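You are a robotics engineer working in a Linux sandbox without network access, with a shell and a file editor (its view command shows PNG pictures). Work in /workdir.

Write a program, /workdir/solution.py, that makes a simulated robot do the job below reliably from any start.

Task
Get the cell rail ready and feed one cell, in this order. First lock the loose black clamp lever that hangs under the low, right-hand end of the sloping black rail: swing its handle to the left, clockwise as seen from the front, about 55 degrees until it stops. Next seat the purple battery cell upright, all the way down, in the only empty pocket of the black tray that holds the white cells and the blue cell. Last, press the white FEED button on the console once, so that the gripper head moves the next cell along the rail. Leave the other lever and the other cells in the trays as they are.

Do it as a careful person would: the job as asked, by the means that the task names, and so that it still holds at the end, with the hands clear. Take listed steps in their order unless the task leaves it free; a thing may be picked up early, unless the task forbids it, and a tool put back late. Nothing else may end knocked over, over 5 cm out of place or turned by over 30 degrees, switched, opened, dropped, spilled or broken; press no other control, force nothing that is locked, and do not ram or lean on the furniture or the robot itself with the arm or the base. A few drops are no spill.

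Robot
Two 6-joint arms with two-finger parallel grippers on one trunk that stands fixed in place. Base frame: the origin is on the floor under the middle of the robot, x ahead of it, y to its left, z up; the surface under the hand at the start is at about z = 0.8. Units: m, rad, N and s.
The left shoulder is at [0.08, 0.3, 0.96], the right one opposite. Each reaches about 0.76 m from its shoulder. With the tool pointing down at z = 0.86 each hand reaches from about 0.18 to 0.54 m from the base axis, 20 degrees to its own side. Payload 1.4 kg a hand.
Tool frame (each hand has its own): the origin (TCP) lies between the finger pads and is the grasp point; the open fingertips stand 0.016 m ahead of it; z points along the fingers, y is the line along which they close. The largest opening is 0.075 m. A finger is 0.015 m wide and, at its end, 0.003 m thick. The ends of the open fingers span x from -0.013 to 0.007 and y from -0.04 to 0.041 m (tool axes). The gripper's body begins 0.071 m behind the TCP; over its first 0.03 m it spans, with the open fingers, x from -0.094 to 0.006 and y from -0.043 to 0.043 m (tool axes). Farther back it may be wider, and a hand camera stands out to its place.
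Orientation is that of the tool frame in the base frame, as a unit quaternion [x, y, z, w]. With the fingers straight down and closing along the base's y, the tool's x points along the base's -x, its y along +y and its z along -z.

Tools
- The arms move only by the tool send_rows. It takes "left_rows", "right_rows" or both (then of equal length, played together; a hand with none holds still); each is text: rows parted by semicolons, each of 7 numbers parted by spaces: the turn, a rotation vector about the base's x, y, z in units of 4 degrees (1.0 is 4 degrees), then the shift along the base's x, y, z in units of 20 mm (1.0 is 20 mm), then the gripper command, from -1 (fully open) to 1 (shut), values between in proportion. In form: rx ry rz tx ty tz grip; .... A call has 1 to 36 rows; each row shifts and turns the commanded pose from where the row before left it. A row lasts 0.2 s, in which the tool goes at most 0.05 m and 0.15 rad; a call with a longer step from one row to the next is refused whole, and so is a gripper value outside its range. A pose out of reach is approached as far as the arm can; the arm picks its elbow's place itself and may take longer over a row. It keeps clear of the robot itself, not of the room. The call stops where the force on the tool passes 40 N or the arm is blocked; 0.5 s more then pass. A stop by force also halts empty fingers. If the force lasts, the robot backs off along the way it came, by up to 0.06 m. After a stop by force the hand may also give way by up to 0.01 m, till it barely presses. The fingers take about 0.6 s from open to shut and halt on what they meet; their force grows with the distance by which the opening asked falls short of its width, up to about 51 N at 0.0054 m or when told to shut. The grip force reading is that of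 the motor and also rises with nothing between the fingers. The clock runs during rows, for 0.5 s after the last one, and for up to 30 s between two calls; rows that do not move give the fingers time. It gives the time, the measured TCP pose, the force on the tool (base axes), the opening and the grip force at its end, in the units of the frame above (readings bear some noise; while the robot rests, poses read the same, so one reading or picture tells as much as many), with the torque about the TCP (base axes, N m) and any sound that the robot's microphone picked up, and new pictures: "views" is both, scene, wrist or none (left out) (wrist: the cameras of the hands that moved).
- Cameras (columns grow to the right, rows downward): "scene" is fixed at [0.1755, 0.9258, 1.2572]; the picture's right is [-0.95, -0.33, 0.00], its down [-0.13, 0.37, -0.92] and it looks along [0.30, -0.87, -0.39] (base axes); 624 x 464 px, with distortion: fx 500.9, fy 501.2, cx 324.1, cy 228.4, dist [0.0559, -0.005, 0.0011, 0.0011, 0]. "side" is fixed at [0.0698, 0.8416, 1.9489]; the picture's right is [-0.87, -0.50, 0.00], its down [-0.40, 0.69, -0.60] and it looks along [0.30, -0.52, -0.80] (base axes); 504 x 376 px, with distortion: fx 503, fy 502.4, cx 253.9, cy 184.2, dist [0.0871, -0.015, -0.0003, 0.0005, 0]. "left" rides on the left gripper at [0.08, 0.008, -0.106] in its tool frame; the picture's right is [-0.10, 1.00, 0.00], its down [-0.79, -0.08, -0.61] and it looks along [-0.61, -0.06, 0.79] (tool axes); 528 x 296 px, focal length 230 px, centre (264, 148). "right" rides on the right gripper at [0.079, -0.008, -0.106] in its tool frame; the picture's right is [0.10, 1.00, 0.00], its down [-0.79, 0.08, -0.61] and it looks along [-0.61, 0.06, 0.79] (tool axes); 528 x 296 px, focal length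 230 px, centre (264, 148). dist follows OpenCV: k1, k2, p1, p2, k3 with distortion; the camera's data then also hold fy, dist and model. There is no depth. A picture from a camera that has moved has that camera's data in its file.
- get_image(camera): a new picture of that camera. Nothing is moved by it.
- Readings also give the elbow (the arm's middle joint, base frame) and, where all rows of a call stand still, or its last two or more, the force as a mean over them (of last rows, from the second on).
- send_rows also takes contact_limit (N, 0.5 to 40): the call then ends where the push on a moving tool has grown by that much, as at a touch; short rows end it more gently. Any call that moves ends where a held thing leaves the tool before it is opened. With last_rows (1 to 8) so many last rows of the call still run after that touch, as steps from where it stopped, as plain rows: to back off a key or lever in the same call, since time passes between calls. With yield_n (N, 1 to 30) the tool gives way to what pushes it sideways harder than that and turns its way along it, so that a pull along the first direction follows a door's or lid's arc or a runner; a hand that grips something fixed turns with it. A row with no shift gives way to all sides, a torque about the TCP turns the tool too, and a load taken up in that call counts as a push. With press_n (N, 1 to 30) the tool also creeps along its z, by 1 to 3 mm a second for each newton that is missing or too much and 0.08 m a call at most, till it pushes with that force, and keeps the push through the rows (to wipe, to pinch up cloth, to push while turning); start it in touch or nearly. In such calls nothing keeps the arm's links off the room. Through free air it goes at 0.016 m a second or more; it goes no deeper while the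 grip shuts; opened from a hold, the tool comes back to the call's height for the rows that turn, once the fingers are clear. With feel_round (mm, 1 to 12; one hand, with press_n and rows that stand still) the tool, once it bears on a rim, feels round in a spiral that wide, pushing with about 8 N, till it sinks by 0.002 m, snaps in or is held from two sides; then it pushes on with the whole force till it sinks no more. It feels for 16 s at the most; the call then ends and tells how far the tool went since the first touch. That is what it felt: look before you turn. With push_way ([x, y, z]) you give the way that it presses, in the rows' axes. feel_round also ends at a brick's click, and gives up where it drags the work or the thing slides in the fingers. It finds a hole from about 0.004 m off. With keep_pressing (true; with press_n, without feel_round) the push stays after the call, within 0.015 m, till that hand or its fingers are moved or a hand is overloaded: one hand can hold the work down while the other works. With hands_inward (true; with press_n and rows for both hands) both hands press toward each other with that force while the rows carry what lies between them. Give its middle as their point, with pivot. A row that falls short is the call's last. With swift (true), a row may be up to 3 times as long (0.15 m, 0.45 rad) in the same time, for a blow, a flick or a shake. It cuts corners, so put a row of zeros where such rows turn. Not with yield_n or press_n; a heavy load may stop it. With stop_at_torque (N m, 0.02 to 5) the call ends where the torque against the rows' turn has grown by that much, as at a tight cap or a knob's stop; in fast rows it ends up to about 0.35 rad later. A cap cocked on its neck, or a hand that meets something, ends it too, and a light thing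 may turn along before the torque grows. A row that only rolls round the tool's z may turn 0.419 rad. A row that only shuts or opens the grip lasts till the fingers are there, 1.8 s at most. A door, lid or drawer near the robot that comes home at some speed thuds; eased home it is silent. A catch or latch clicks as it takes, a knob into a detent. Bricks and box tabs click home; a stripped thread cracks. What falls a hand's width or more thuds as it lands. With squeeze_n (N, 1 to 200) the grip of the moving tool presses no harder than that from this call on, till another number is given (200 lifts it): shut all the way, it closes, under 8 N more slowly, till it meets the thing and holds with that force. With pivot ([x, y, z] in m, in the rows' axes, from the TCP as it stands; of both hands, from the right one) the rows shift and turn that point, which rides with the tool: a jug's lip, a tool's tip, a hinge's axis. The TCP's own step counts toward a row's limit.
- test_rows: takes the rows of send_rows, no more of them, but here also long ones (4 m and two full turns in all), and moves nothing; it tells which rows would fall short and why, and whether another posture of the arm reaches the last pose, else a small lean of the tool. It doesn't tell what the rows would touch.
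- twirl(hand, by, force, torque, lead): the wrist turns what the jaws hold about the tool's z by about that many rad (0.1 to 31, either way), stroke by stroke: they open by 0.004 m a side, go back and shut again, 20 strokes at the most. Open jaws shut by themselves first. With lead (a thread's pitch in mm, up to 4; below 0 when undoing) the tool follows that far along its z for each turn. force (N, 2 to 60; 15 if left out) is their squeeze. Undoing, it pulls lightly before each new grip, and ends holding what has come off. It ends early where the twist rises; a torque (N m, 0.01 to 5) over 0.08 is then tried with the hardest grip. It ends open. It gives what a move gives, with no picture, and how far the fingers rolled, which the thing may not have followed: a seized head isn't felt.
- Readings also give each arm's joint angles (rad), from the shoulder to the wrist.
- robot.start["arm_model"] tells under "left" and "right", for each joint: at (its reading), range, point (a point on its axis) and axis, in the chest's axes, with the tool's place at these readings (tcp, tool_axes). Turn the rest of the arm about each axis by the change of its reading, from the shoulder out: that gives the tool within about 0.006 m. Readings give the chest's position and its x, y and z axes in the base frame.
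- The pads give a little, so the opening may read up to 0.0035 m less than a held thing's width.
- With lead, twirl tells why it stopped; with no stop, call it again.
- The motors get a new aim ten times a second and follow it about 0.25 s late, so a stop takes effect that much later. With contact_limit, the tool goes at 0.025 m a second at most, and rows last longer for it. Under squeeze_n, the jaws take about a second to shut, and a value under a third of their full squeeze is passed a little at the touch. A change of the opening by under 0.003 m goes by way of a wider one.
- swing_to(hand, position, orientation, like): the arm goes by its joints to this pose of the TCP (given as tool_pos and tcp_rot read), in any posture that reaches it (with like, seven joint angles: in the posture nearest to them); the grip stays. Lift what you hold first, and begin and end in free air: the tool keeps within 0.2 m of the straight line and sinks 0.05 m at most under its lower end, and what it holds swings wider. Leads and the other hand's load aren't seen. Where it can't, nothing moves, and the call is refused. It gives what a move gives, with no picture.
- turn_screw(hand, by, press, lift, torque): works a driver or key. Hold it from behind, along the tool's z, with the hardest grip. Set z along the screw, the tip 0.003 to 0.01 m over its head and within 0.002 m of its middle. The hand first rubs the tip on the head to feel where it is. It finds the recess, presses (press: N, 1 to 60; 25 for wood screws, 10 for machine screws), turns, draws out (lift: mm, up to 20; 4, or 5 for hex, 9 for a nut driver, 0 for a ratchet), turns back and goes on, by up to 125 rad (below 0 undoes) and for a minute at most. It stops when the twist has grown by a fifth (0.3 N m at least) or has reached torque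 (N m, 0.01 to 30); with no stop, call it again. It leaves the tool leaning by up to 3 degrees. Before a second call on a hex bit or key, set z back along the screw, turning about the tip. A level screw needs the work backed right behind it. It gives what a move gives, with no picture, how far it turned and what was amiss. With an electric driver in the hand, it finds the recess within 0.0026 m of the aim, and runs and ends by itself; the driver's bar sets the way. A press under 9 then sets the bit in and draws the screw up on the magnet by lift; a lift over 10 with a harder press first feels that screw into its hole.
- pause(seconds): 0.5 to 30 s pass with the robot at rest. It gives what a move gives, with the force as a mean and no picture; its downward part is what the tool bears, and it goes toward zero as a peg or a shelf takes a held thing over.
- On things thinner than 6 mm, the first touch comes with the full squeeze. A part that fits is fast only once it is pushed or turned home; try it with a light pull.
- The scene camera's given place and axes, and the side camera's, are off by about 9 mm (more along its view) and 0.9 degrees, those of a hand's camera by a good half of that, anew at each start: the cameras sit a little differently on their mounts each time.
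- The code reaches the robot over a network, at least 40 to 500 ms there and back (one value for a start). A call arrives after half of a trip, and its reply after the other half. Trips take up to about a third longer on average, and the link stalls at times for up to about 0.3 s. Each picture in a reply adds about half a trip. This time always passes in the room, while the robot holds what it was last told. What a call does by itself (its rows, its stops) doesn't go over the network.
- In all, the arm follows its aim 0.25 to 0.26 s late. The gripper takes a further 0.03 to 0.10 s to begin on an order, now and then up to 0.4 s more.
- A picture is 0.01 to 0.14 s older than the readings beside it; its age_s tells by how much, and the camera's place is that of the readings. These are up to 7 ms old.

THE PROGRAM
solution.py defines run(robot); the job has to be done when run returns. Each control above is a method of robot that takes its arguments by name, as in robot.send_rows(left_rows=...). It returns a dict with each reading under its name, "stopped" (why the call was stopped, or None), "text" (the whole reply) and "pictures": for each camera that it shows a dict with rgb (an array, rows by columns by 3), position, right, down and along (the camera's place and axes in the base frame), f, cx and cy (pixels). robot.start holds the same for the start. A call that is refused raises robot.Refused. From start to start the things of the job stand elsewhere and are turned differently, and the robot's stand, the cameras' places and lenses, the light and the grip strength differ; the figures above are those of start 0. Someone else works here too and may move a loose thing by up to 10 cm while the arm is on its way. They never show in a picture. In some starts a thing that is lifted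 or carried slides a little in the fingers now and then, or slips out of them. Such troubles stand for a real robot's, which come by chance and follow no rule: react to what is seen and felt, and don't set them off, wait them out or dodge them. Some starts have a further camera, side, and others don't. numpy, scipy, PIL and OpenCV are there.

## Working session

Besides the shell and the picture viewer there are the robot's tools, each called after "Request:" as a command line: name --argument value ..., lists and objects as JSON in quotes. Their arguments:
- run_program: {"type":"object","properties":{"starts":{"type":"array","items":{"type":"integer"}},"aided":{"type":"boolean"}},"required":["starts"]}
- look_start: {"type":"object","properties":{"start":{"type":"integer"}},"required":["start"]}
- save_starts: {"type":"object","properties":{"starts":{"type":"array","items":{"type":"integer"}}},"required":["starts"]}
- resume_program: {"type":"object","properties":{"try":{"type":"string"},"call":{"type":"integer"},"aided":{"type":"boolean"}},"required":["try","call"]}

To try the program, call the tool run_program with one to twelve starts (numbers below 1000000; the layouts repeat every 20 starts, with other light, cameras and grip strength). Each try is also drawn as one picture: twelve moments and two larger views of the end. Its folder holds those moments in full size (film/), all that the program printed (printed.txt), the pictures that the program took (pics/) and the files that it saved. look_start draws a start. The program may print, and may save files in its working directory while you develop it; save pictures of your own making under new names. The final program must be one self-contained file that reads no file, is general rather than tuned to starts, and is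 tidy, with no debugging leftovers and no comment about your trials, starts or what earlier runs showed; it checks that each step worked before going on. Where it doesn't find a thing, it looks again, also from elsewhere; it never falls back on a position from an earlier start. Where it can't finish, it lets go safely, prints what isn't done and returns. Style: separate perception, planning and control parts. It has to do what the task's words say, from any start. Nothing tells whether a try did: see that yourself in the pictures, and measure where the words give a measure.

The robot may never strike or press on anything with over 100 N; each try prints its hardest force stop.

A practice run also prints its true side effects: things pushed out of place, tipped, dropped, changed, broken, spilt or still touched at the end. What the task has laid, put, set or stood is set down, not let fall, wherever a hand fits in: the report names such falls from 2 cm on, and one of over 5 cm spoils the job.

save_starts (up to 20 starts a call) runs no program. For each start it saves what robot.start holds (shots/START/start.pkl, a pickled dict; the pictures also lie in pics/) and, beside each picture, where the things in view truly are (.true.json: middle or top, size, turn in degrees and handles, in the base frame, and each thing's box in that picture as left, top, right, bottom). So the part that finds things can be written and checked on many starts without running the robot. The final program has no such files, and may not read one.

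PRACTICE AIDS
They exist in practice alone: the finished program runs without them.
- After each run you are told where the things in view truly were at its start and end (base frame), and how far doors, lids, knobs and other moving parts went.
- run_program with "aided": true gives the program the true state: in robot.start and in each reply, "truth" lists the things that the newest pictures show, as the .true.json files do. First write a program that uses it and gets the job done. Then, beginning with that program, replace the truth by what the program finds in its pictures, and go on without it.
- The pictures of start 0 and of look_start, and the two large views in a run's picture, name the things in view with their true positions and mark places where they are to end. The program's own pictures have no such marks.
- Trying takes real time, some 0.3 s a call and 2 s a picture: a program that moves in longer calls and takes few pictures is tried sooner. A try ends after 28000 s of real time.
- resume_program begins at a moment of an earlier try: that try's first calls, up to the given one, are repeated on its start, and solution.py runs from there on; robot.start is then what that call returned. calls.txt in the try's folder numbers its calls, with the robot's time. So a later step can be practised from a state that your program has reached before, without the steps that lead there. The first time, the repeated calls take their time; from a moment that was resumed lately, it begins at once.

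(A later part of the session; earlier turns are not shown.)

View /workdir/v/a.png

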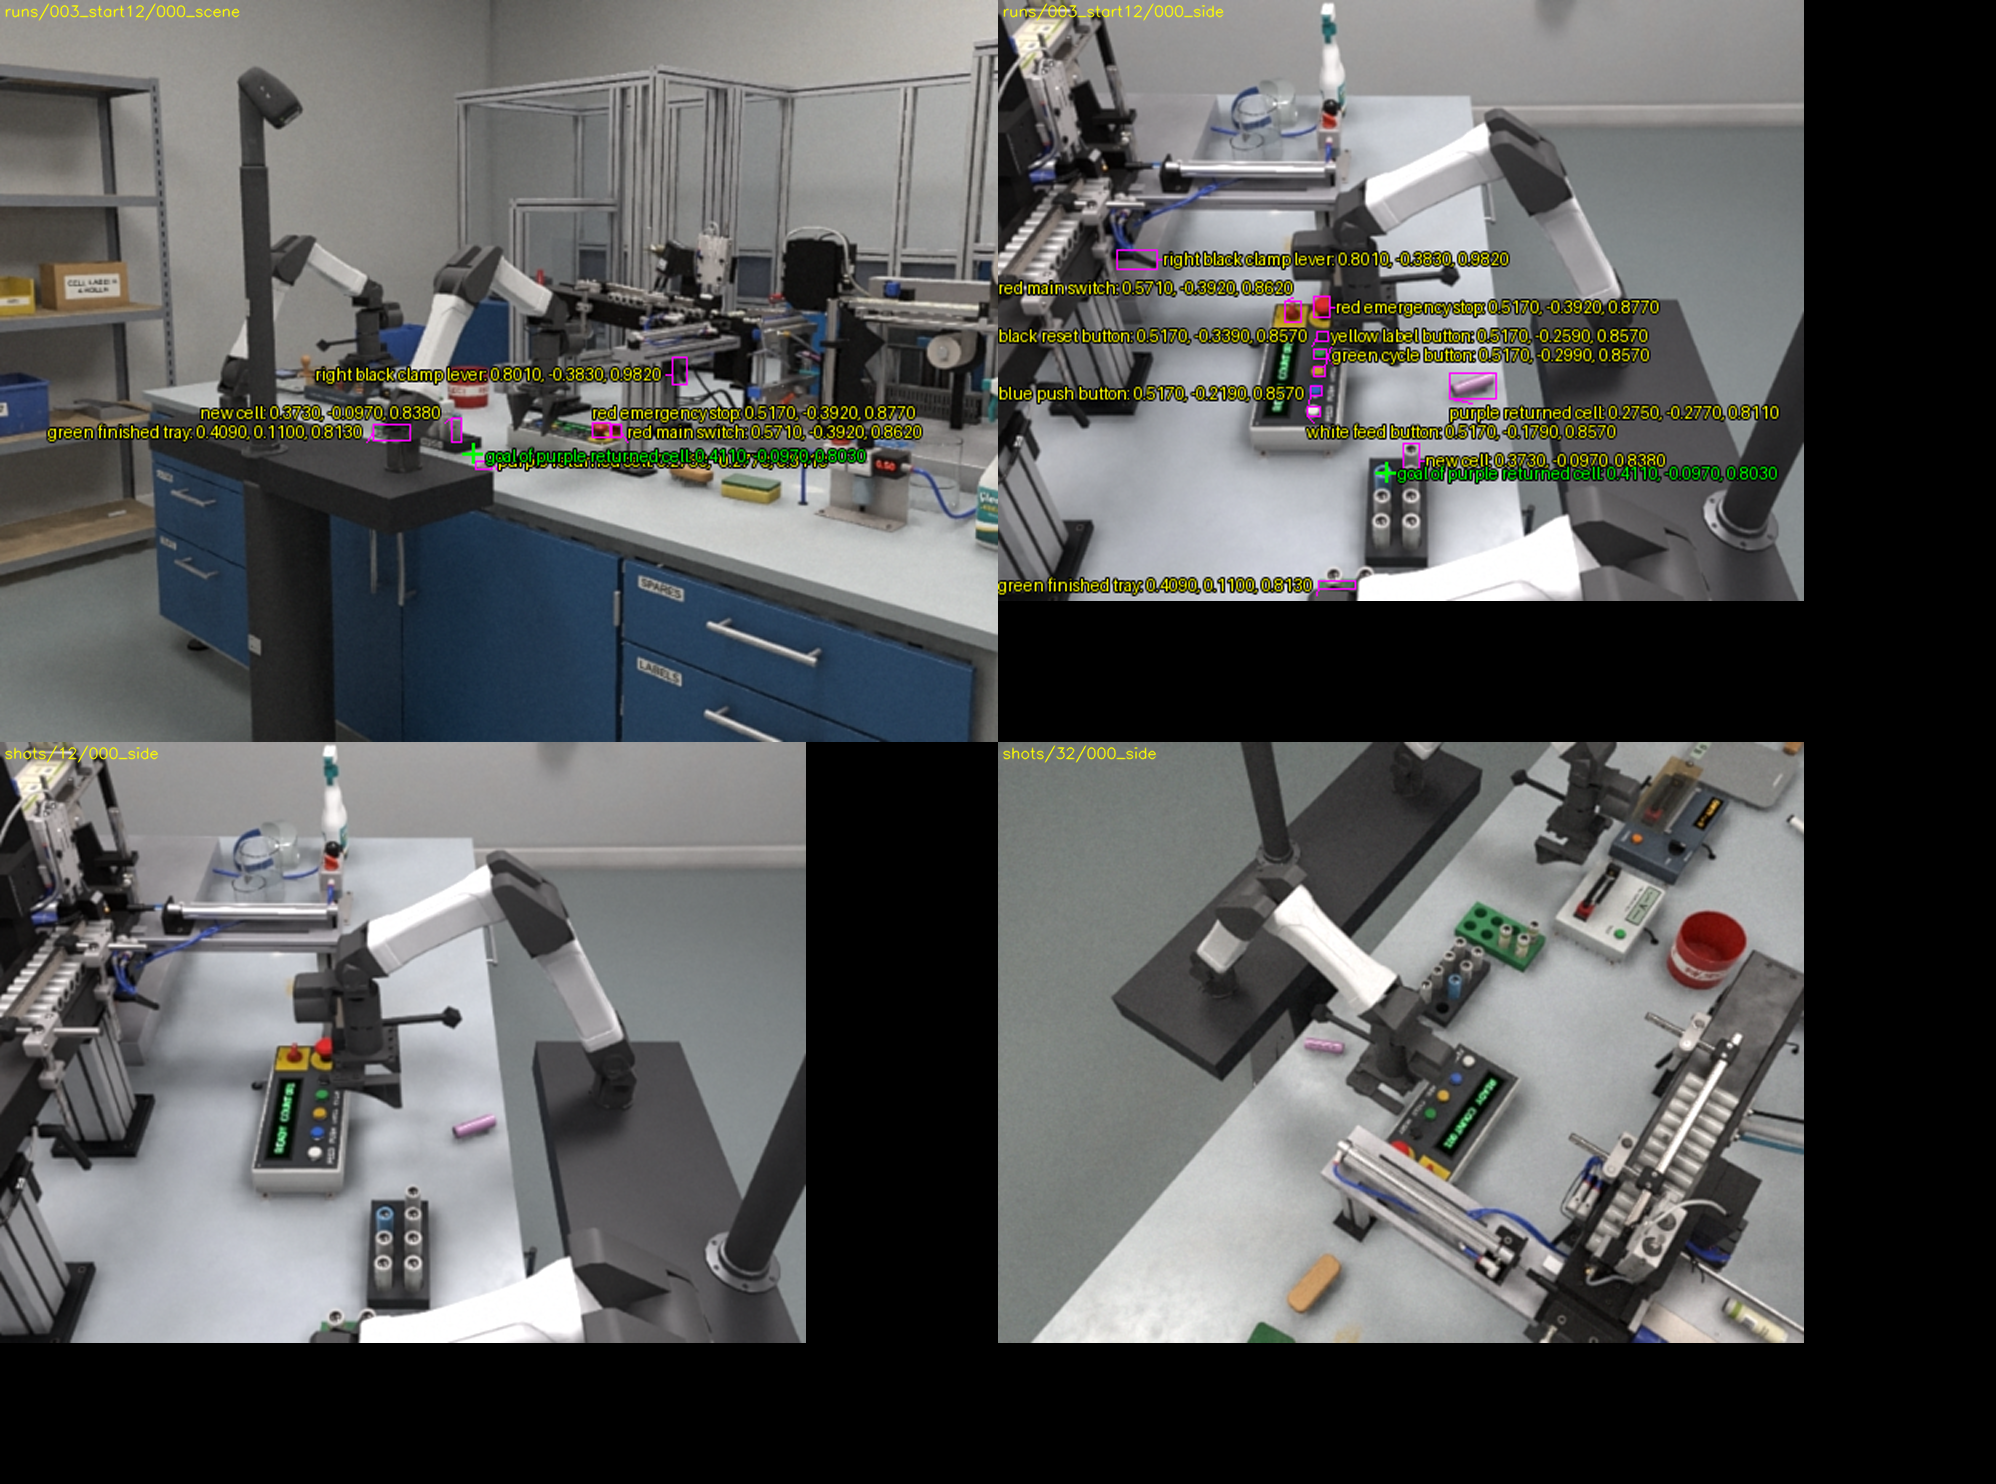

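View /workdir/v/b.png

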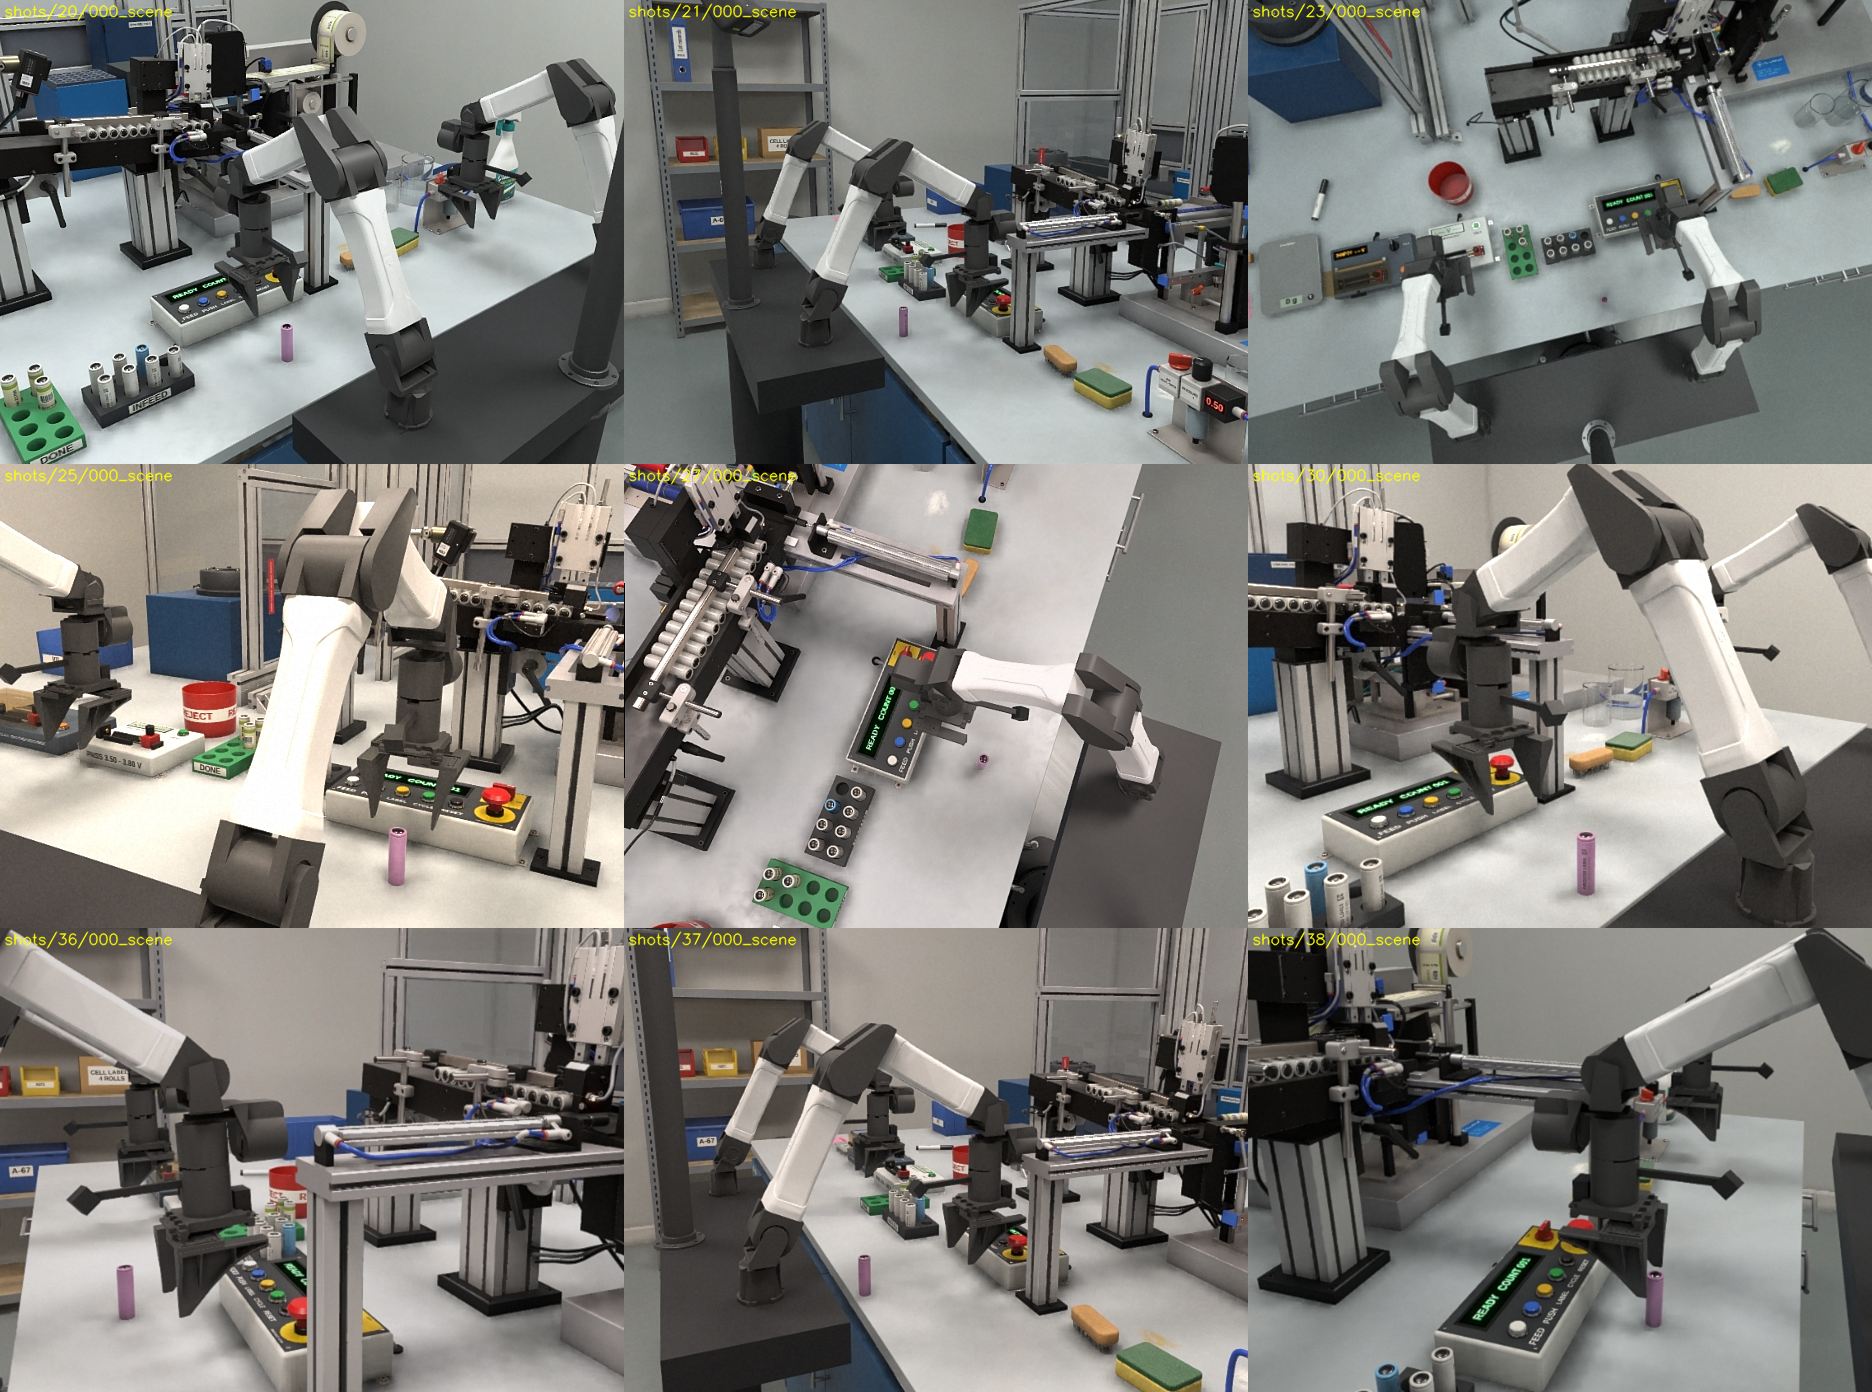

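```bash
cd /workdir; mkdir -p exp; cat > exp/base.py <<'E'
import numpy as np, pickle, time
from scipy.spatial.transform import Rotation as Ro
np.set_printoptions(precision=4,suppress=True,linewidth=200)
def rv(v): return Ro.from_rotvec(v).as_matrix()
def lg(R): return Ro.from_matrix(R).as_rotvec()
DOWN=np.diag([-1.,1,-1])
def ori(yaw=0,pitch=0,roll=0):
    "pitch>0: fingers point forward"
    return rv([0,0,np.radians(yaw)])@rv([0,-np.radians(pitch),0])@DOWN@rv([0,0,np.radians(roll)])
class Kin:
    def __init__(s,start,hand):
        m=start['arm_model'][hand]; I=[0,1,3,4,5,6]
        s.at=np.array(m['at'])[I]; s.rng=np.array(m['range'])[I]; c=np.array([0,0,.96])
        s.pt=np.array(m['point'])[I]+c; s.ax=np.array(m['axis'])[I]; s.ax/=np.linalg.norm(s.ax,axis=1)[:,None]
        s.tcp=np.array(m['tcp'])+c; s.R=Ro.from_matrix(np.array(m['tool_axes']).T).as_matrix()
    def fk(s,q,jac=False):
        R=np.eye(3);t=np.zeros(3);A=[];P=[]
        for a,p,d in zip(s.ax,s.pt,q-s.at):
            A.append(R@a);P.append(R@p+t)
            r=rv(a*d); t=t+R@(p-r@p); R=R@r
        p=R@s.tcp+t
        if jac:
            A=np.array(A);P=np.array(P)
            return p,R@s.R,np.vstack([np.cross(A,p-P).T,A.T]),A,P
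        return p,R@s.R
    def ik(s,p,R,q=None):
        q=s.at.copy() if q is None else q.copy()
        for i in range(100):
            pp,RR,J,_,_=s.fk(q,True); e=np.r_[p-pp,.2*lg(R@RR.T)]
            if np.linalg.norm(e)<1e-5: break
            J[3:]*=.2
            d=np.linalg.solve(J.T@J+1e-5*np.eye(6),J.T@e); d*=min(1,.3/np.abs(d).max())
            q=np.clip(q+d,s.rng[:,0],s.rng[:,1])
        return q,np.linalg.norm(e)
def joints(r,h): return np.array(r[h+'_joint angles'])[[0,1,3,4,5,6]]
def pose(r,h): return np.array(r[h+'_tool_pos']),Ro.from_quat(r[h+'_tcp_rot']).as_matrix()
class Arm:
    def __init__(s,robot,h,log):
        s.robot=robot;s.h=h;s.p,s.R=pose(robot.start,h);s.g=-1;s.log=log;s.last=robot.start
    def go(s,p=None,R=None,g=None,views='none',step=.025,turn=.1,hold=1,tag='',**kw):
        p=s.p if p is None else np.array(p,float);R=s.R if R is None else R
        if g is not None:s.g=g
        d=p-s.p;w=lg(R@s.R.T)
        n=max(1,int(np.ceil(max(np.linalg.norm(d)/step,np.linalg.norm(w)/turn))))
        row=' '.join('%.5f'%x for x in np.r_[np.degrees(w)/4/n,d/.02/n,s.g])
        rows=[row]*n+['0 0 0 0 0 0 %.4f'%s.g]*hold
        r=s.robot.send_rows(**{s.h+'_rows':';'.join(rows)},views=views,**kw)
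        s.p,s.R=p,R;s.last=r
        pp,RR=pose(r,s.h)
        print(len(s.log),tag,'t',r['time_s'],'cmd',p,'err mm',(pp-p)*1e3,'deg',np.degrees(lg(RR@R.T)).round(2),'F',r[s.h+'_contact_force'],'w',r[s.h+'_width'],r['stopped'])
        s.log.append(dict(r,cmd=(p,R,s.g),tag=tag,hand=s.h))
        return r
E
cat > exp/e1.py <<'E'
def run(robot):
    log=[dict(robot.start)]
    try:
        T={t['name']:t for t in robot.start['truth']} if isinstance(robot.start['truth'],list) else {t['name']:t for t in robot.start['truth']['things']}
        y0=T['white feed button']['centre'][1]
        h='left' if y0>0.2 else 'right'; sy=.3 if h=='left' else -.3
        a=Arm(robot,h,log)
        a.go([.39,sy,1.0],ori(),views='wrist')
        print(a.last['text']); print([k for k in a.last])
        a.go(hold=3); a.go(hold=3)
        a.go([.30,sy,1.05],ori(),views='wrist')
        a.go([.25,sy,1.0],ori(0,-15),views='wrist')
        for g in (-.5,0,.5,1,-1): a.go(g=g,hold=4,views='wrist')
        a.go([.42,sy,1.08],ori(0,15),views='wrist')
        az=lambda x,y: np.degrees(np.arctan2(y-sy,x-.06))
        a.go([.5,y0-.08,1.05],ori(az(.5,y0-.08),10),views='wrist')
        a.go([.55,y0-.06,.97],ori(az(.55,y0-.06),10),views='wrist')
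        px,py,_=T['black infeed tray pocket eight']['top']
        a.go([px,py,1.02],ori(az(px,py),15),views='wrist')
        a.go([px,py,.95],ori(az(px,py),5),views='wrist')
        a.go([px,py,.91],ori(az(px,py),0),views='both')
        a.go([px,py,.93],ori(az(px,py)+45,0),views='wrist')
        a.go([px,py,.93],ori(az(px,py)-45,0),views='wrist')
        a.go([px,py,1.02],ori(az(px,py),15))
        ly=T['right black clamp lever']['pivot'][1]
        a.go([.5,ly,1.05],ori(az(.5,ly),30),views='wrist')
        a.go([.6,ly,1.02],ori(az(.6,ly),50),views='wrist')
        a.go([.68,ly,1.0],ori(az(.68,ly),65),views='wrist')
        a.go([.72,ly,.97],ori(az(.72,ly),65),views='both')
        print(a.last['text'])
        r=robot.get_image(camera='side'); print(r.keys(),r['text'])
        a.go([.5,ly,1.05],ori(az(.5,ly),30),views='wrist')
    finally:
        pickle.dump(log,open('log.pkl','wb'))
E
cat exp/base.py exp/e1.py > solution.py
python3 - <<'E'
import sys; sys.path.insert(0,'exp')
from base import *
d=pickle.load(open('shots/1/start.pkl','rb')); k=Kin(d,'right')
az=lambda x,y: np.degrees(np.arctan2(y+.3,x-.06))
for p,pt in [([.39,-.3,1],0),([.3,-.3,1.05],0),([.25,-.3,1.],-15),([.42,-.3,1.08],15),([.5,-.16,1.05],10),([.55,-.14,.97],10),([.473,0,1.02],15),([.473,0,.95],5),([.473,0,.91],0),([.6,-.27,1.02],50),([.72,-.27,.97],65),([.78,-.27,.95],65),([.78,-.27,.95],70),([.78,-.45,.95],75),([.78,-.47,.95],80),([.78,-.47,.95],65),([.78,-.47,.95],55),([.63,0,.87],0),([.63,0,.87],20),([.63,0,.87],30),([.63,0,.9],35),([.63,0,.93],35)]:
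    print(p,pt,*k.ik(np.array(p),ori(az(*p[:2]),pt)))
print(k.rng)
for z in (.82,.86,.9,.95,1.0,1.05):
  for pt in (-45,-30,-15,0,10,20,30,45,60):
    ok=[r for r in np.arange(.1,.8,.02) if k.ik(np.array([.06+r,-.3,z]),ori(0,pt))[1]<1e-4]
    print(z,pt,(round(min(ok),2),round(max(ok),2)) if ok else None,end=' | ')
  print()
E
```

```text
[0.39, -0.3, 1] 0 [-0.0001  0.4073  1.2531  1.4813  1.5709 -0.0002] 2.5422180590467225e-08
[0.3, -0.3, 1.05] 0 [-0.0001  0.0797  1.4599  1.5359  1.5709 -0.0002] 0.020893311112437838
[0.25, -0.3, 1.0] -15 [-0.0001  0.0855  1.7338  1.5359  1.5709 -0.0002] 0.015261486766506013
[0.42, -0.3, 1.08] 15 [-0.0001  0.3779  0.9459  1.5359  1.5708 -0.0002] 0.006397717622912461
[0.5, -0.16, 1.05] 10 [ 0.308   0.811   0.427   1.4194  1.5708 -0.0001] 0.08218649255985927
[0.55, -0.14, 0.97] 10 [ 0.3156  1.0008  0.427   1.399   1.5709 -0.0001] 0.034398794603800624
[0.473, 0, 1.02] 15 [ 0.6282  1.0884  0.0349  1.5359  1.5708 -0.0001] 0.038860923199550736
[0.473, 0, 0.95] 5 [ 0.6282  1.2318  0.0349  1.5359  1.5709 -0.0001] 0.0449407302797583
[0.473, 0, 0.91] 0 [ 0.6282  1.3158  0.0349  1.5359  1.5709 -0.0001] 0.04613823632018137
[0.6, -0.27, 1.02] 50 [ 0.0555  0.4422  1.3311  0.4957  1.5708 -0.0001] 4.6459162096826364e-07
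[0.72, -0.27, 0.97] 65 [ 0.0454  0.8096  1.1235  0.0741  1.5708 -0.0001] 4.1534161312373523e-08
[0.78, -0.27, 0.95] 65 [ 0.0416  1.3389  0.1937  0.4694  1.5708 -0.0001] 0.002017169991520369
[0.78, -0.27, 0.95] 70 [ 0.0416  1.1201  0.697   0.1029  1.5708 -0.0001] 1.323672069196941e-07
[0.78, -0.45, 0.95] 75 [-0.2054  1.1661  0.6819 -0.0153  1.5708 -0.0001] 5.809841184761905e-07
[0.78, -0.47, 0.95] 80 [-0.2319  1.1481  0.7954 -0.198   1.5708 -0.0001] 6.4309760732239105e-06
[0.78, -0.47, 0.95] 65 [-0.2319  1.2336  0.427   0.3423  1.5708 -0.0001] 0.02081777110466215
[0.78, -0.47, 0.95] 55 [-0.2319  1.1916  0.427   0.5508  1.5708 -0.0001] 0.05425072139791377
[0.63, 0, 0.87] 0 [0.4832 1.2521 0.427  1.3832 1.5709 0.0044] 0.1519780794960317
[0.63, 0, 0.87] 20 [ 0.4845  1.2258  0.427   1.1189  1.5708 -0.    ] 0.08218421395652521
[0.63, 0, 0.87] 30 [ 0.4845  1.1947  0.494   0.9101  1.5708 -0.0001] 0.03996640182152045
[0.63, 0, 0.9] 35 [ 0.4845  1.1432  0.5016  0.8698  1.5708 -0.0001] 0.02786465437281902
[0.63, 0, 0.93] 35 [ 0.4845  1.1055  0.4724  0.9392  1.5708 -0.0001] 0.03776122519747026
[[-2.5831  3.0194]
 [-1.5359  2.0595]
 [ 0.0349  3.0543]
 [-1.5359  1.5359]
 [ 0.0349  3.1067]
 [-2.0595  2.0595]]
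0.82 -45 (np.float64(0.1), np.float64(0.24)) | 0.82 -30 (np.float64(0.1), np.float64(0.32)) | 0.82 -15 (np.float64(0.1), np.float64(0.4)) | 0.82 0 (np.float64(0.1), np.float64(0.48)) | 0.82 10 (np.float64(0.1), np.float64(0.52)) | 0.82 20 (np.float64(0.1), np.float64(0.56)) | 0.82 30 (np.float64(0.1), np.float64(0.6)) | 0.82 45 (np.float64(0.22), np.float64(0.66)) | 0.82 60 (np.float64(0.3), np.float64(0.72)) | 
0.86 -45 (np.float64(0.1), np.float64(0.22)) | 0.86 -30 (np.float64(0.1), np.float64(0.3)) | 0.86 -15 (np.float64(0.1), np.float64(0.38)) | 0.86 0 (np.float64(0.1), np.float64(0.46)) | 0.86 10 (np.float64(0.1), np.float64(0.5)) | 0.86 20 (np.float64(0.1), np.float64(0.54)) | 0.86 30 (np.float64(0.1), np.float64(0.6)) | 0.86 45 (np.float64(0.14), np.float64(0.66)) | 0.86 60 (np.float64(0.28), np.float64(0.7)) | 
0.9 -45 (np.float64(0.1), np.float64(0.18)) | 0.9 -30 (np.float64(0.1), np.float64(0.26)) | 0.9 -15 (np.float64(0.1), np.float64(0.36)) | 0.9 0 (np.float64(0.1), np.float64(0.44)) | 0.9 10 (np.float64(0.1), np.float64(0.5)) | 0.9 20 (np.float64(0.1), np.float64(0.54)) | 0.9 30 (np.float64(0.1), np.float64(0.58)) | 0.9 45 (np.float64(0.12), np.float64(0.64)) | 0.9 60 (np.float64(0.18), np.float64(0.7)) | 
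0.95 -45 None | 0.95 -30 (np.float64(0.1), np.float64(0.16)) | 0.95 -15 (np.float64(0.1), np.float64(0.3)) | 0.95 0 (np.float64(0.1), np.float64(0.4)) | 0.95 10 (np.float64(0.1), np.float64(0.46)) | 0.95 20 (np.float64(0.1), np.float64(0.52)) | 0.95 30 (np.float64(0.1), np.float64(0.56)) | 0.95 45 (np.float64(0.1), np.float64(0.62)) | 0.95 60 (np.float64(0.16), np.float64(0.7)) | 
1.0 -45 None | 1.0 -30 None | 1.0 -15 None | 1.0 0 (np.float64(0.1), np.float64(0.34)) | 1.0 10 (np.float64(0.1), np.float64(0.42)) | 1.0 20 (np.float64(0.1), np.float64(0.48)) | 1.0 30 (np.float64(0.1), np.float64(0.54)) | 1.0 45 (np.float64(0.1), np.float64(0.6)) | 1.0 60 (np.float64(0.12), np.float64(0.68)) | 
1.05 -45 None | 1.05 -30 None | 1.05 -15 None | 1.05 0 None | 1.05 10 (np.float64(0.16), np.float64(0.36)) | 1.05 20 (np.float64(0.12), np.float64(0.44)) | 1.05 30 (np.float64(0.1), np.float64(0.5)) | 1.05 45 (np.float64(0.1), np.float64(0.58)) | 1.05 60 (np.float64(0.1), np.float64(0.64)) | 
```

```bash
cd /workdir; cat >> exp/base.py <<'E'
def truth(r):
    t=r['truth']; t=t if isinstance(t,list) else t['things']
    return {x['name']:x for x in t}
def reach_ori(k,p,pitch,dyaw=0,roll=0):
    p=np.array(p,float)
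    az=np.degrees(np.arctan2(p[1]-k.pt[0,1],p[0]-.06))
    while pitch<90:
        R=ori(az+dyaw,pitch,roll); q,e=k.ik(p,R)
        if e<1e-4 and q[2]>.5 and q[3]<1.5: break
        pitch+=3
    return R
E
cat > exp/e1.py <<'E'
def run(robot):
    log=[dict(robot.start)]
    try:
        T=truth(robot.start)
        y0=T['white feed button']['centre'][1]
        h='left' if y0>0.2 else 'right'; sy=.3 if h=='left' else -.3
        a=Arm(robot,h,log); k=Kin(robot.start,h)
        def go(p,pitch,dyaw=0,views='wrist',**kw): return a.go(p,reach_ori(k,p,pitch,dyaw),views=views,**kw)
        go([.39,sy,.99],0)
        print(a.last['text']); print([k for k in a.last])
        a.go(hold=3); a.go(hold=3)
        go([.27,sy,.99],0)
        for g in (-.5,0,.5,1,-1): a.go(g=g,hold=4,views='wrist')
        go([.42,sy,1.06],15)
        go([.5,y0-.08,1.02],10)
        go([.53,y0-.06,.95],10)
        px,py,_=T['black infeed tray pocket eight']['top']
        go([px,py,1.02],15)
        go([px,py,.95],5)
        go([px,py,.91],0,views='both')
        go([px,py,1.0],15,views='none')
        ly=T['right black clamp lever']['pivot'][1]
        go([.5,ly,1.05],30)
        go([.6,ly,1.02],50)
        go([.68,ly,1.0],65)
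        go([.72,ly,.97],68,views='both')
        print(a.last['text'])
        r=robot.get_image(camera='side'); print(r.keys(),r['text']); log.append(dict(r))
        go([.5,ly,1.05],30)
    finally:
        pickle.dump(log,open('log.pkl','wb'))
E
cat exp/base.py exp/e1.py > solution.py
```

```text
(no output)
```

Request:
run_program --starts '[2,0]' --aided true

```text
start 2: the program ran to its end; ended at 45 s after 22 calls; force stops 0; side effects: none; picture: runs/004_start2/film.png
truly, at the start (base frame, m): right black clamp lever middle [0.801, -0.283, 0.982], turned to 55.0 degrees (shut 0.0, open 55.0); purple returned cell middle [0.427, -0.203, 0.835], turned -129.0 degrees; black infeed tray pocket eight top [0.592, 0.003, 0.803], turned -90.0 degrees; white feed button middle [0.517, -0.079, 0.857], slid to -0.0 (shut 0.0, open 0.003); red emergency stop middle [0.517, -0.292, 0.877], slid to 0.0 (shut 0.0, open 0.006); red tester probe middle [0.522, 0.33, 0.856], slid to 0.0 (shut 0.0, open 0.013); black reset button middle [0.517, -0.239, 0.857], slid to -0.0 (shut 0.0, open 0.003); green cycle button middle [0.517, -0.199, 0.857], slid to -0.0 (shut 0.0, open 0.003); red main switch middle [0.571, -0.292, 0.862], turned to 90.0 degrees (shut 0.0, open 90.0); yellow label button middle [0.517, -0.159, 0.857], slid to -0.0 (shut 0.0, open 0.003); green test button middle [0.603, 0.322, 0.845], slid to -0.0 (shut 0.0, open 0.003); blue push button middle [0.517, -0.119, 0.857], slid to -0.0 (shut 0.0, open 0.003); green finished tray middle [0.59, 0.21, 0.813], turned -90.0 degrees; labelled cell middle [0.609, 0.191, 0.838], turned -161.0 degrees; new cell middle [0.554, 0.117, 0.838], turned -110.0 degrees; cleaning brush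 middle [0.52, -0.52, 0.817], turned -96.0 degrees
truly, at the end (base frame, m): right black clamp lever middle [0.801, -0.283, 0.982], turned to 55.0 degrees (shut 0.0, open 55.0); purple returned cell middle [0.427, -0.203, 0.835], turned -129.0 degrees; black infeed tray pocket eight top [0.592, 0.003, 0.803], turned -90.0 degrees; white feed button middle [0.517, -0.079, 0.857], slid to -0.0 (shut 0.0, open 0.003); red tester probe middle [0.522, 0.33, 0.856], slid to 0.0 (shut 0.0, open 0.013); red emergency stop middle [0.517, -0.292, 0.877], slid to 0.0 (shut 0.0, open 0.006); black reset button middle [0.517, -0.239, 0.857], slid to -0.0 (shut 0.0, open 0.003); red main switch middle [0.571, -0.292, 0.862], turned to 90.0 degrees (shut 0.0, open 90.0); green cycle button middle [0.517, -0.199, 0.857], slid to -0.0 (shut 0.0, open 0.003); green test button middle [0.603, 0.322, 0.845], slid to -0.0 (shut 0.0, open 0.003); yellow label button middle [0.517, -0.159, 0.857], slid to -0.0 (shut 0.0, open 0.003); green finished tray middle [0.59, 0.21, 0.813], turned -90.0 degrees; labelled cell middle [0.609, 0.191, 0.838], turned -161.0 degrees; blue push button middle [0.517, -0.119, 0.857], slid to -0.0 (shut 0.0, open 0.003); new cell middle [0.554, 0.117, 0.838], turned -110.0 degrees; labelled cell middle [0.647, 0.229, 0.838], turned -27.0 degrees
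truly, parts that move: right black clamp lever turns from 0 (shut) to 55 (open) degrees: 55 at the start, 55 to 55 on the way, 55 at the end; white feed button slides from 0 (shut) to 3 (open) mm: -0 at the start, -0 to -0 on the way, -0 at the end; red emergency stop slides from 0 (shut) to 6 (open) mm: 0 at the start, 0 to 0 on the way, 0 at the end; red tester probe slides from 0 (shut) to 13 (open) mm: 0 at the start, 0 to 0 on the way, 0 at the end; black reset button slides from 0 (shut) to 3 (open) mm: -0 at the start, -0 to -0 on the way, -0 at the end; green cycle button slides from 0 (shut) to 3 (open) mm: -0 at the start, -0 to -0 on the way, -0 at the end; red main switch turns from 0 (shut) to 90 (open) degrees: 90 at the start, 90 to 90 on the way, 90 at the end; yellow label button slides from 0 (shut) to 3 (open) mm: -0 at the start, -0 to -0 on the way, -0 at the end
None
8  t 15.1 cmd [ 0.27 -0.3   0.99] err mm [ 1.4 -0.6 -0.5] deg [0.11 0.   0.11] F [1.5, 0.4, 1.0] w 0.0 None
9  t 17.3 cmd [ 0.27 -0.3   0.99] err mm [ 1.4 -0.6 -0.5] deg [0.11 0.   0.11] F [1.1, -0.4, 1.6] w 0.0751 None
10  t 19.8 cmd [ 0.42 -0.3   1.06] err mm [-1.   0.1  0.3] deg [ 0.   -0.17  0.  ] F [1.1, -0.5, 1.3] w 0.0751 None
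11  t 22.2 cmd [ 0.5   -0.159  1.02 ] err mm [-1.3 -0.9  3.1] deg [ 0.1  -0.44 -0.5 ] F [-6.5, -2.4, -2.7] w 0.0751 None
12  t 24.1 cmd [ 0.53  -0.139  0.95 ] err mm [-2.8 -3.2  3.2] deg [-0.17  0.01 -0.33] F [-5.3, -2.2, -1.8] w 0.0751 None
13  t 26.7 cmd [0.592 0.003 1.02 ] err mm [-1.  -0.3  5.1] deg [ 0.4   0.17 -0.18] F [-5.0, -2.7, -1.8] w 0.0751 None
14  t 28.5 cmd [0.592 0.003 0.95 ] err mm [-0.1  0.   8.1] deg [ 0.52 -0.68 -0.09] F [-4.4, -3.1, -0.3] w 0.0751 None
15  t 30.1 cmd [0.592 0.003 0.91 ] err mm [-0.3  0.2  7.6] deg [ 0.34 -0.44 -0.09] F [-7.0, -4.3, -0.5] w 0.0751 None
16  t 32.2 cmd [0.592 0.003 1.   ] err mm [ 0.6 -0.5 -8.9] deg [-0.49  0.79  0.03] F [11.3, 6.7, 3.2] w 0.0751 None
17  t 35.6 cmd [ 0.5   -0.271  1.05 ] err mm [-0.1  0.9 -5.6] deg [-0.35  0.55 -0.3 ] F [1.4, 0.3, -0.4] w 0.0751 None
18  t 37.6 cmd [ 0.6   -0.271  1.02 ] err mm [-1.9  1.1  6.5] deg [-0.01 -0.46 -0.05] F [0.1, 0.3, 2.3] w 0.0751 None
19  t 39.5 cmd [ 0.68  -0.271  1.   ] err mm [-3.7  0.5  2.8] deg [-0.18  0.32 -0.07] F [-6.0, 0.2, 0.4] w 0.0751 None
20  t 40.9 cmd [ 0.72  -0.271  0.97 ] err mm [-4.3  1.7  2.5] deg [-0.09  0.68  0.06] F [-6.1, -0.6, -0.2] w 0.0751 None
time_s: 40.9
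left_tool_pos: [0.3967, 0.2972, 0.8866]
left_tcp_rot: [0.005, 1.0, -0.004, 0.0]
left_contact_force: [-0.6, 0.2, 1.0]
left_torque: [-0.03, 0.01, -0.01]
left_width: 0.0751
left_grip_force: 0.1
left_joint angles: [0.005, 0.464, 0.0, 1.625, 1.052, 1.564, -0.005]
left_elbow: [0.198, 0.2988, 1.196]
right_tool_pos: [0.7157, -0.2693, 0.9725]
right_tcp_rot: [-0.019, 0.832, 0.012, 0.554]
right_contact_force: [-6.1, -0.6, -0.2]
right_torque: [0.0, 0.07, -0.01]
right_width: 0.0751
right_grip_force: 0.0
right_joint angles: [0.047, 0.768, 0.0, 1.218, -0.019, 1.573, 0.0]
right_elbow: [0.263, -0.2898, 1.1498]
right joints allow a turn about the tool's z of: [2.094, -2.094]
chest position: [-0.0, 0.0001, 0.9601]
chest axes: [[1.0, 0.0, 0.0], [0.0, 1.0, 0.0], [0.0, 0.0, 1.0]]
dict_keys(['stopped', 'text', 'taken', 'truth', 'pictures']) taken
22  t 44.4 cmd [ 0.5   -0.271  1.05 ] err mm [ 0.4  0.4 -6.2] deg [-0.2   0.78 -0.02] F [-2.0, -0.3, -3.2] w 0.0751 None

start 0: the program ran to its end; ended at 38 s after 22 calls; force stops 0; side effects: none; picture: runs/004_start0/film.png
truly, at the start (base frame, m): right black clamp lever middle [0.801, 0.217, 0.982], turned to 55.0 degrees (shut 0.0, open 55.0); purple returned cell middle [0.336, 0.317, 0.835], turned -24.0 degrees; black infeed tray pocket eight top [0.432, 0.503, 0.803], turned -90.0 degrees; white feed button middle [0.517, 0.421, 0.857], slid to -0.0 (shut 0.0, open 0.003); green cycle button middle [0.517, 0.301, 0.857], slid to -0.0 (shut 0.0, open 0.003); black reset button middle [0.517, 0.261, 0.857], slid to -0.0 (shut 0.0, open 0.003); yellow label button middle [0.517, 0.341, 0.857], slid to -0.0 (shut 0.0, open 0.003); blue push button middle [0.517, 0.381, 0.857], slid to -0.0 (shut 0.0, open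 0.003); red emergency stop middle [0.517, 0.208, 0.877], slid to 0.0 (shut 0.0, open 0.006); red air valve middle [0.544, -0.312, 0.935], turned to 90.0 degrees (shut 0.0, open 90.0); black pressure knob middle [0.544, -0.357, 0.942], turned to 250.0 degrees (shut 0.0, open 300.0); red main switch middle [0.571, 0.208, 0.862], turned to 90.0 degrees (shut 0.0, open 90.0); sponge middle [0.525, -0.15, 0.816]; new cell middle [0.394, 0.503, 0.838], turned -61.0 degrees; new cell middle [0.394, 0.541, 0.838], turned -99.0 degrees; blue returned cell middle [0.432, 0.541, 0.838], turned -70.0 degrees
truly, at the end (base frame, m): right black clamp lever middle [0.801, 0.217, 0.982], turned to 55.0 degrees (shut 0.0, open 55.0); purple returned cell middle [0.336, 0.317, 0.835], turned -24.0 degrees; black infeed tray pocket eight top [0.432, 0.503, 0.803], turned -90.0 degrees; white feed button middle [0.517, 0.421, 0.857], slid to -0.0 (shut 0.0, open 0.003); red air valve middle [0.544, -0.312, 0.935], turned to 90.0 degrees (shut 0.0, open 90.0); red emergency stop middle [0.517, 0.208, 0.877], slid to 0.0 (shut 0.0, open 0.006); black pressure knob middle [0.544, -0.357, 0.942], turned to 250.0 degrees (shut 0.0, open 300.0); black reset button middle [0.517, 0.261, 0.857], slid to -0.0 (shut 0.0, open 0.003); red main switch middle [0.571, 0.208, 0.862], turned to 90.0 degrees (shut 0.0, open 90.0); green cycle button middle [0.517, 0.301, 0.857], slid to -0.0 (shut 0.0, open 0.003); sponge middle [0.525, -0.15, 0.816]; yellow label button middle [0.517, 0.341, 0.857], slid to -0.0 (shut 0.0, open 0.003); blue push button middle [0.517, 0.381, 0.857], slid to -0.0 (shut 0.0, open 0.003); top right drawer middle [0.401, -0.378, 0.647], slid to 0.0 (shut 0.0, open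 0.38); black pusher rod middle [0.749, 0.109, 1.081], slid to 0.0 (shut 0.0, open 0.212); cleaning brush middle [0.52, -0.02, 0.817], turned -96.0 degrees
truly, parts that move: right black clamp lever turns from 0 (shut) to 55 (open) degrees: 55 at the start, 55 to 55 on the way, 55 at the end; white feed button slides from 0 (shut) to 3 (open) mm: -0 at the start, -0 to -0 on the way, -0 at the end; green cycle button slides from 0 (shut) to 3 (open) mm: -0 at the start, -0 to -0 on the way, -0 at the end; black reset button slides from 0 (shut) to 3 (open) mm: -0 at the start, -0 to -0 on the way, -0 at the end; yellow label button slides from 0 (shut) to 3 (open) mm: -0 at the start, -0 to -0 on the way, -0 at the end; blue push button slides from 0 (shut) to 3 (open) mm: -0 at the start, -0 to -0 on the way, -0 at the end; red emergency stop slides from 0 (shut) to 6 (open) mm: 0 at the start, 0 to 0 on the way, 0 at the end; red air valve turns from 0 (shut) to 90 (open) degrees: 90 at the start, 90 to 90 on the way, 90 at the end
4 -0.23] F [-0.1, -0.1, 0.5] w 0.0192 None
8  t 13.4 cmd [0.27 0.3  0.99] err mm [1.6 1.4 0.8] deg [ 0.23  0.11 -0.23] F [0.6, 0.5, 0.1] w 0.0 None
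9  t 15.4 cmd [0.27 0.3  0.99] err mm [2.  0.8 0.8] deg [ 0.23  0.11 -0.23] F [2.0, 0.1, 0.6] w 0.0752 None
10  t 17.6 cmd [0.42 0.3  1.06] err mm [-3.1  1.2  2.2] deg [ 0.14 -0.4  -0.21] F [-7.8, 0.8, -7.0] w 0.0752 None
11  t 19.2 cmd [0.5   0.341 1.02 ] err mm [-1.  -1.   4.2] deg [ 0.36 -0.44 -0.3 ] F [-3.1, -1.7, -0.9] w 0.0752 None
12  t 20.8 cmd [0.53  0.361 0.95 ] err mm [-0.7 -1.2  2.4] deg [ 0.23 -0.11 -0.21] F [0.9, -0.3, 1.1] w 0.0752 None
13  t 23.1 cmd [0.432 0.503 1.02 ] err mm [ 2.4  1.9 -6.8] deg [0.01 0.77 0.03] F [2.8, 1.6, -0.1] w 0.0752 None
14  t 24.5 cmd [0.432 0.503 0.95 ] err mm [-1.  -0.1  4.8] deg [ 0.49 -0.44  0.13] F [2.0, 1.3, 0.8] w 0.0752 None
15  t 25.7 cmd [0.432 0.503 0.91 ] err mm [-2.9 -1.2  3.9] deg [ 0.19  0.17 -0.02] F [-6.6, -3.2, -1.6] w 0.0752 None
16  t 27.3 cmd [0.432 0.503 1.   ] err mm [-0.1  1.5 -4.7] deg [-0.38  0.79  0.21] F [6.5, 2.3, 2.7] w 0.0752 None
17  t 30.5 cmd [0.5   0.229 1.05 ] err mm [-0.2 -0.7  0.6] deg [-0.34  0.14  0.28] F [-6.0, 1.1, -3.7] w 0.0752 None
18  t 32.3 cmd [0.6   0.229 1.02 ] err mm [ 0.4 -1.2  9.9] deg [ 0.07 -0.41 -0.31] F [1.6, -0.3, 0.2] w 0.0752 None
19  t 33.9 cmd [0.68  0.229 1.   ] err mm [-2.9 -0.2  0. ] deg [ 0.19  0.76 -0.3 ] F [-6.8, 0.7, -1.1] w 0.0752 None
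20  t 35.0 cmd [0.72  0.229 0.97 ] err mm [-2.9 -0.6  2.5] deg [ 0.12  0.45 -0.16] F [-6.3, -0.1, -0.6] w 0.0752 None
time_s: 35.0
left_tool_pos: [0.7171, 0.2284, 0.9725]
left_tcp_rot: [0.046, 0.83, -0.03, 0.555]
left_contact_force: [-6.3, -0.1, -0.6]
left_torque: [0.0, 0.04, -0.02]
left_width: 0.0752
left_grip_force: 0.0
left_joint angles: [0.108, 0.787, 0.0, 1.189, -0.012, 1.571, -0.002]
left_elbow: [0.2659, 0.2779, 1.1461]
right_tool_pos: [0.3976, -0.2991, 0.8844]
right_tcp_rot: [-0.003, 1.0, 0.004, 0.001]
right_contact_force: [0.2, -0.3, 0.5]
right_torque: [0.02, 0.01, -0.01]
right_width: 0.0752
right_grip_force: 0.1
right_joint angles: [0.0, 0.468, 0.0, 1.628, 1.044, 1.564, -0.005]
right_elbow: [0.199, -0.3002, 1.1962]
left joints allow a turn about the tool's z of: [1.92, -2.094]
chest position: [0.0002, -0.0001, 0.96]
chest axes: [[1.0, 0.0, 0.0], [0.0, 1.0, 0.0], [0.0, 0.0, 1.0]]
dict_keys(['stopped', 'text', 'taken', 'truth', 'pictures']) taken
22  t 37.9 cmd [0.5   0.229 1.05 ] err mm [ 2.8  1.5 -7.3] deg [ 0.29  0.93 -0.04] F [-0.6, 0.2, -2.8] w 0.0752 None
```

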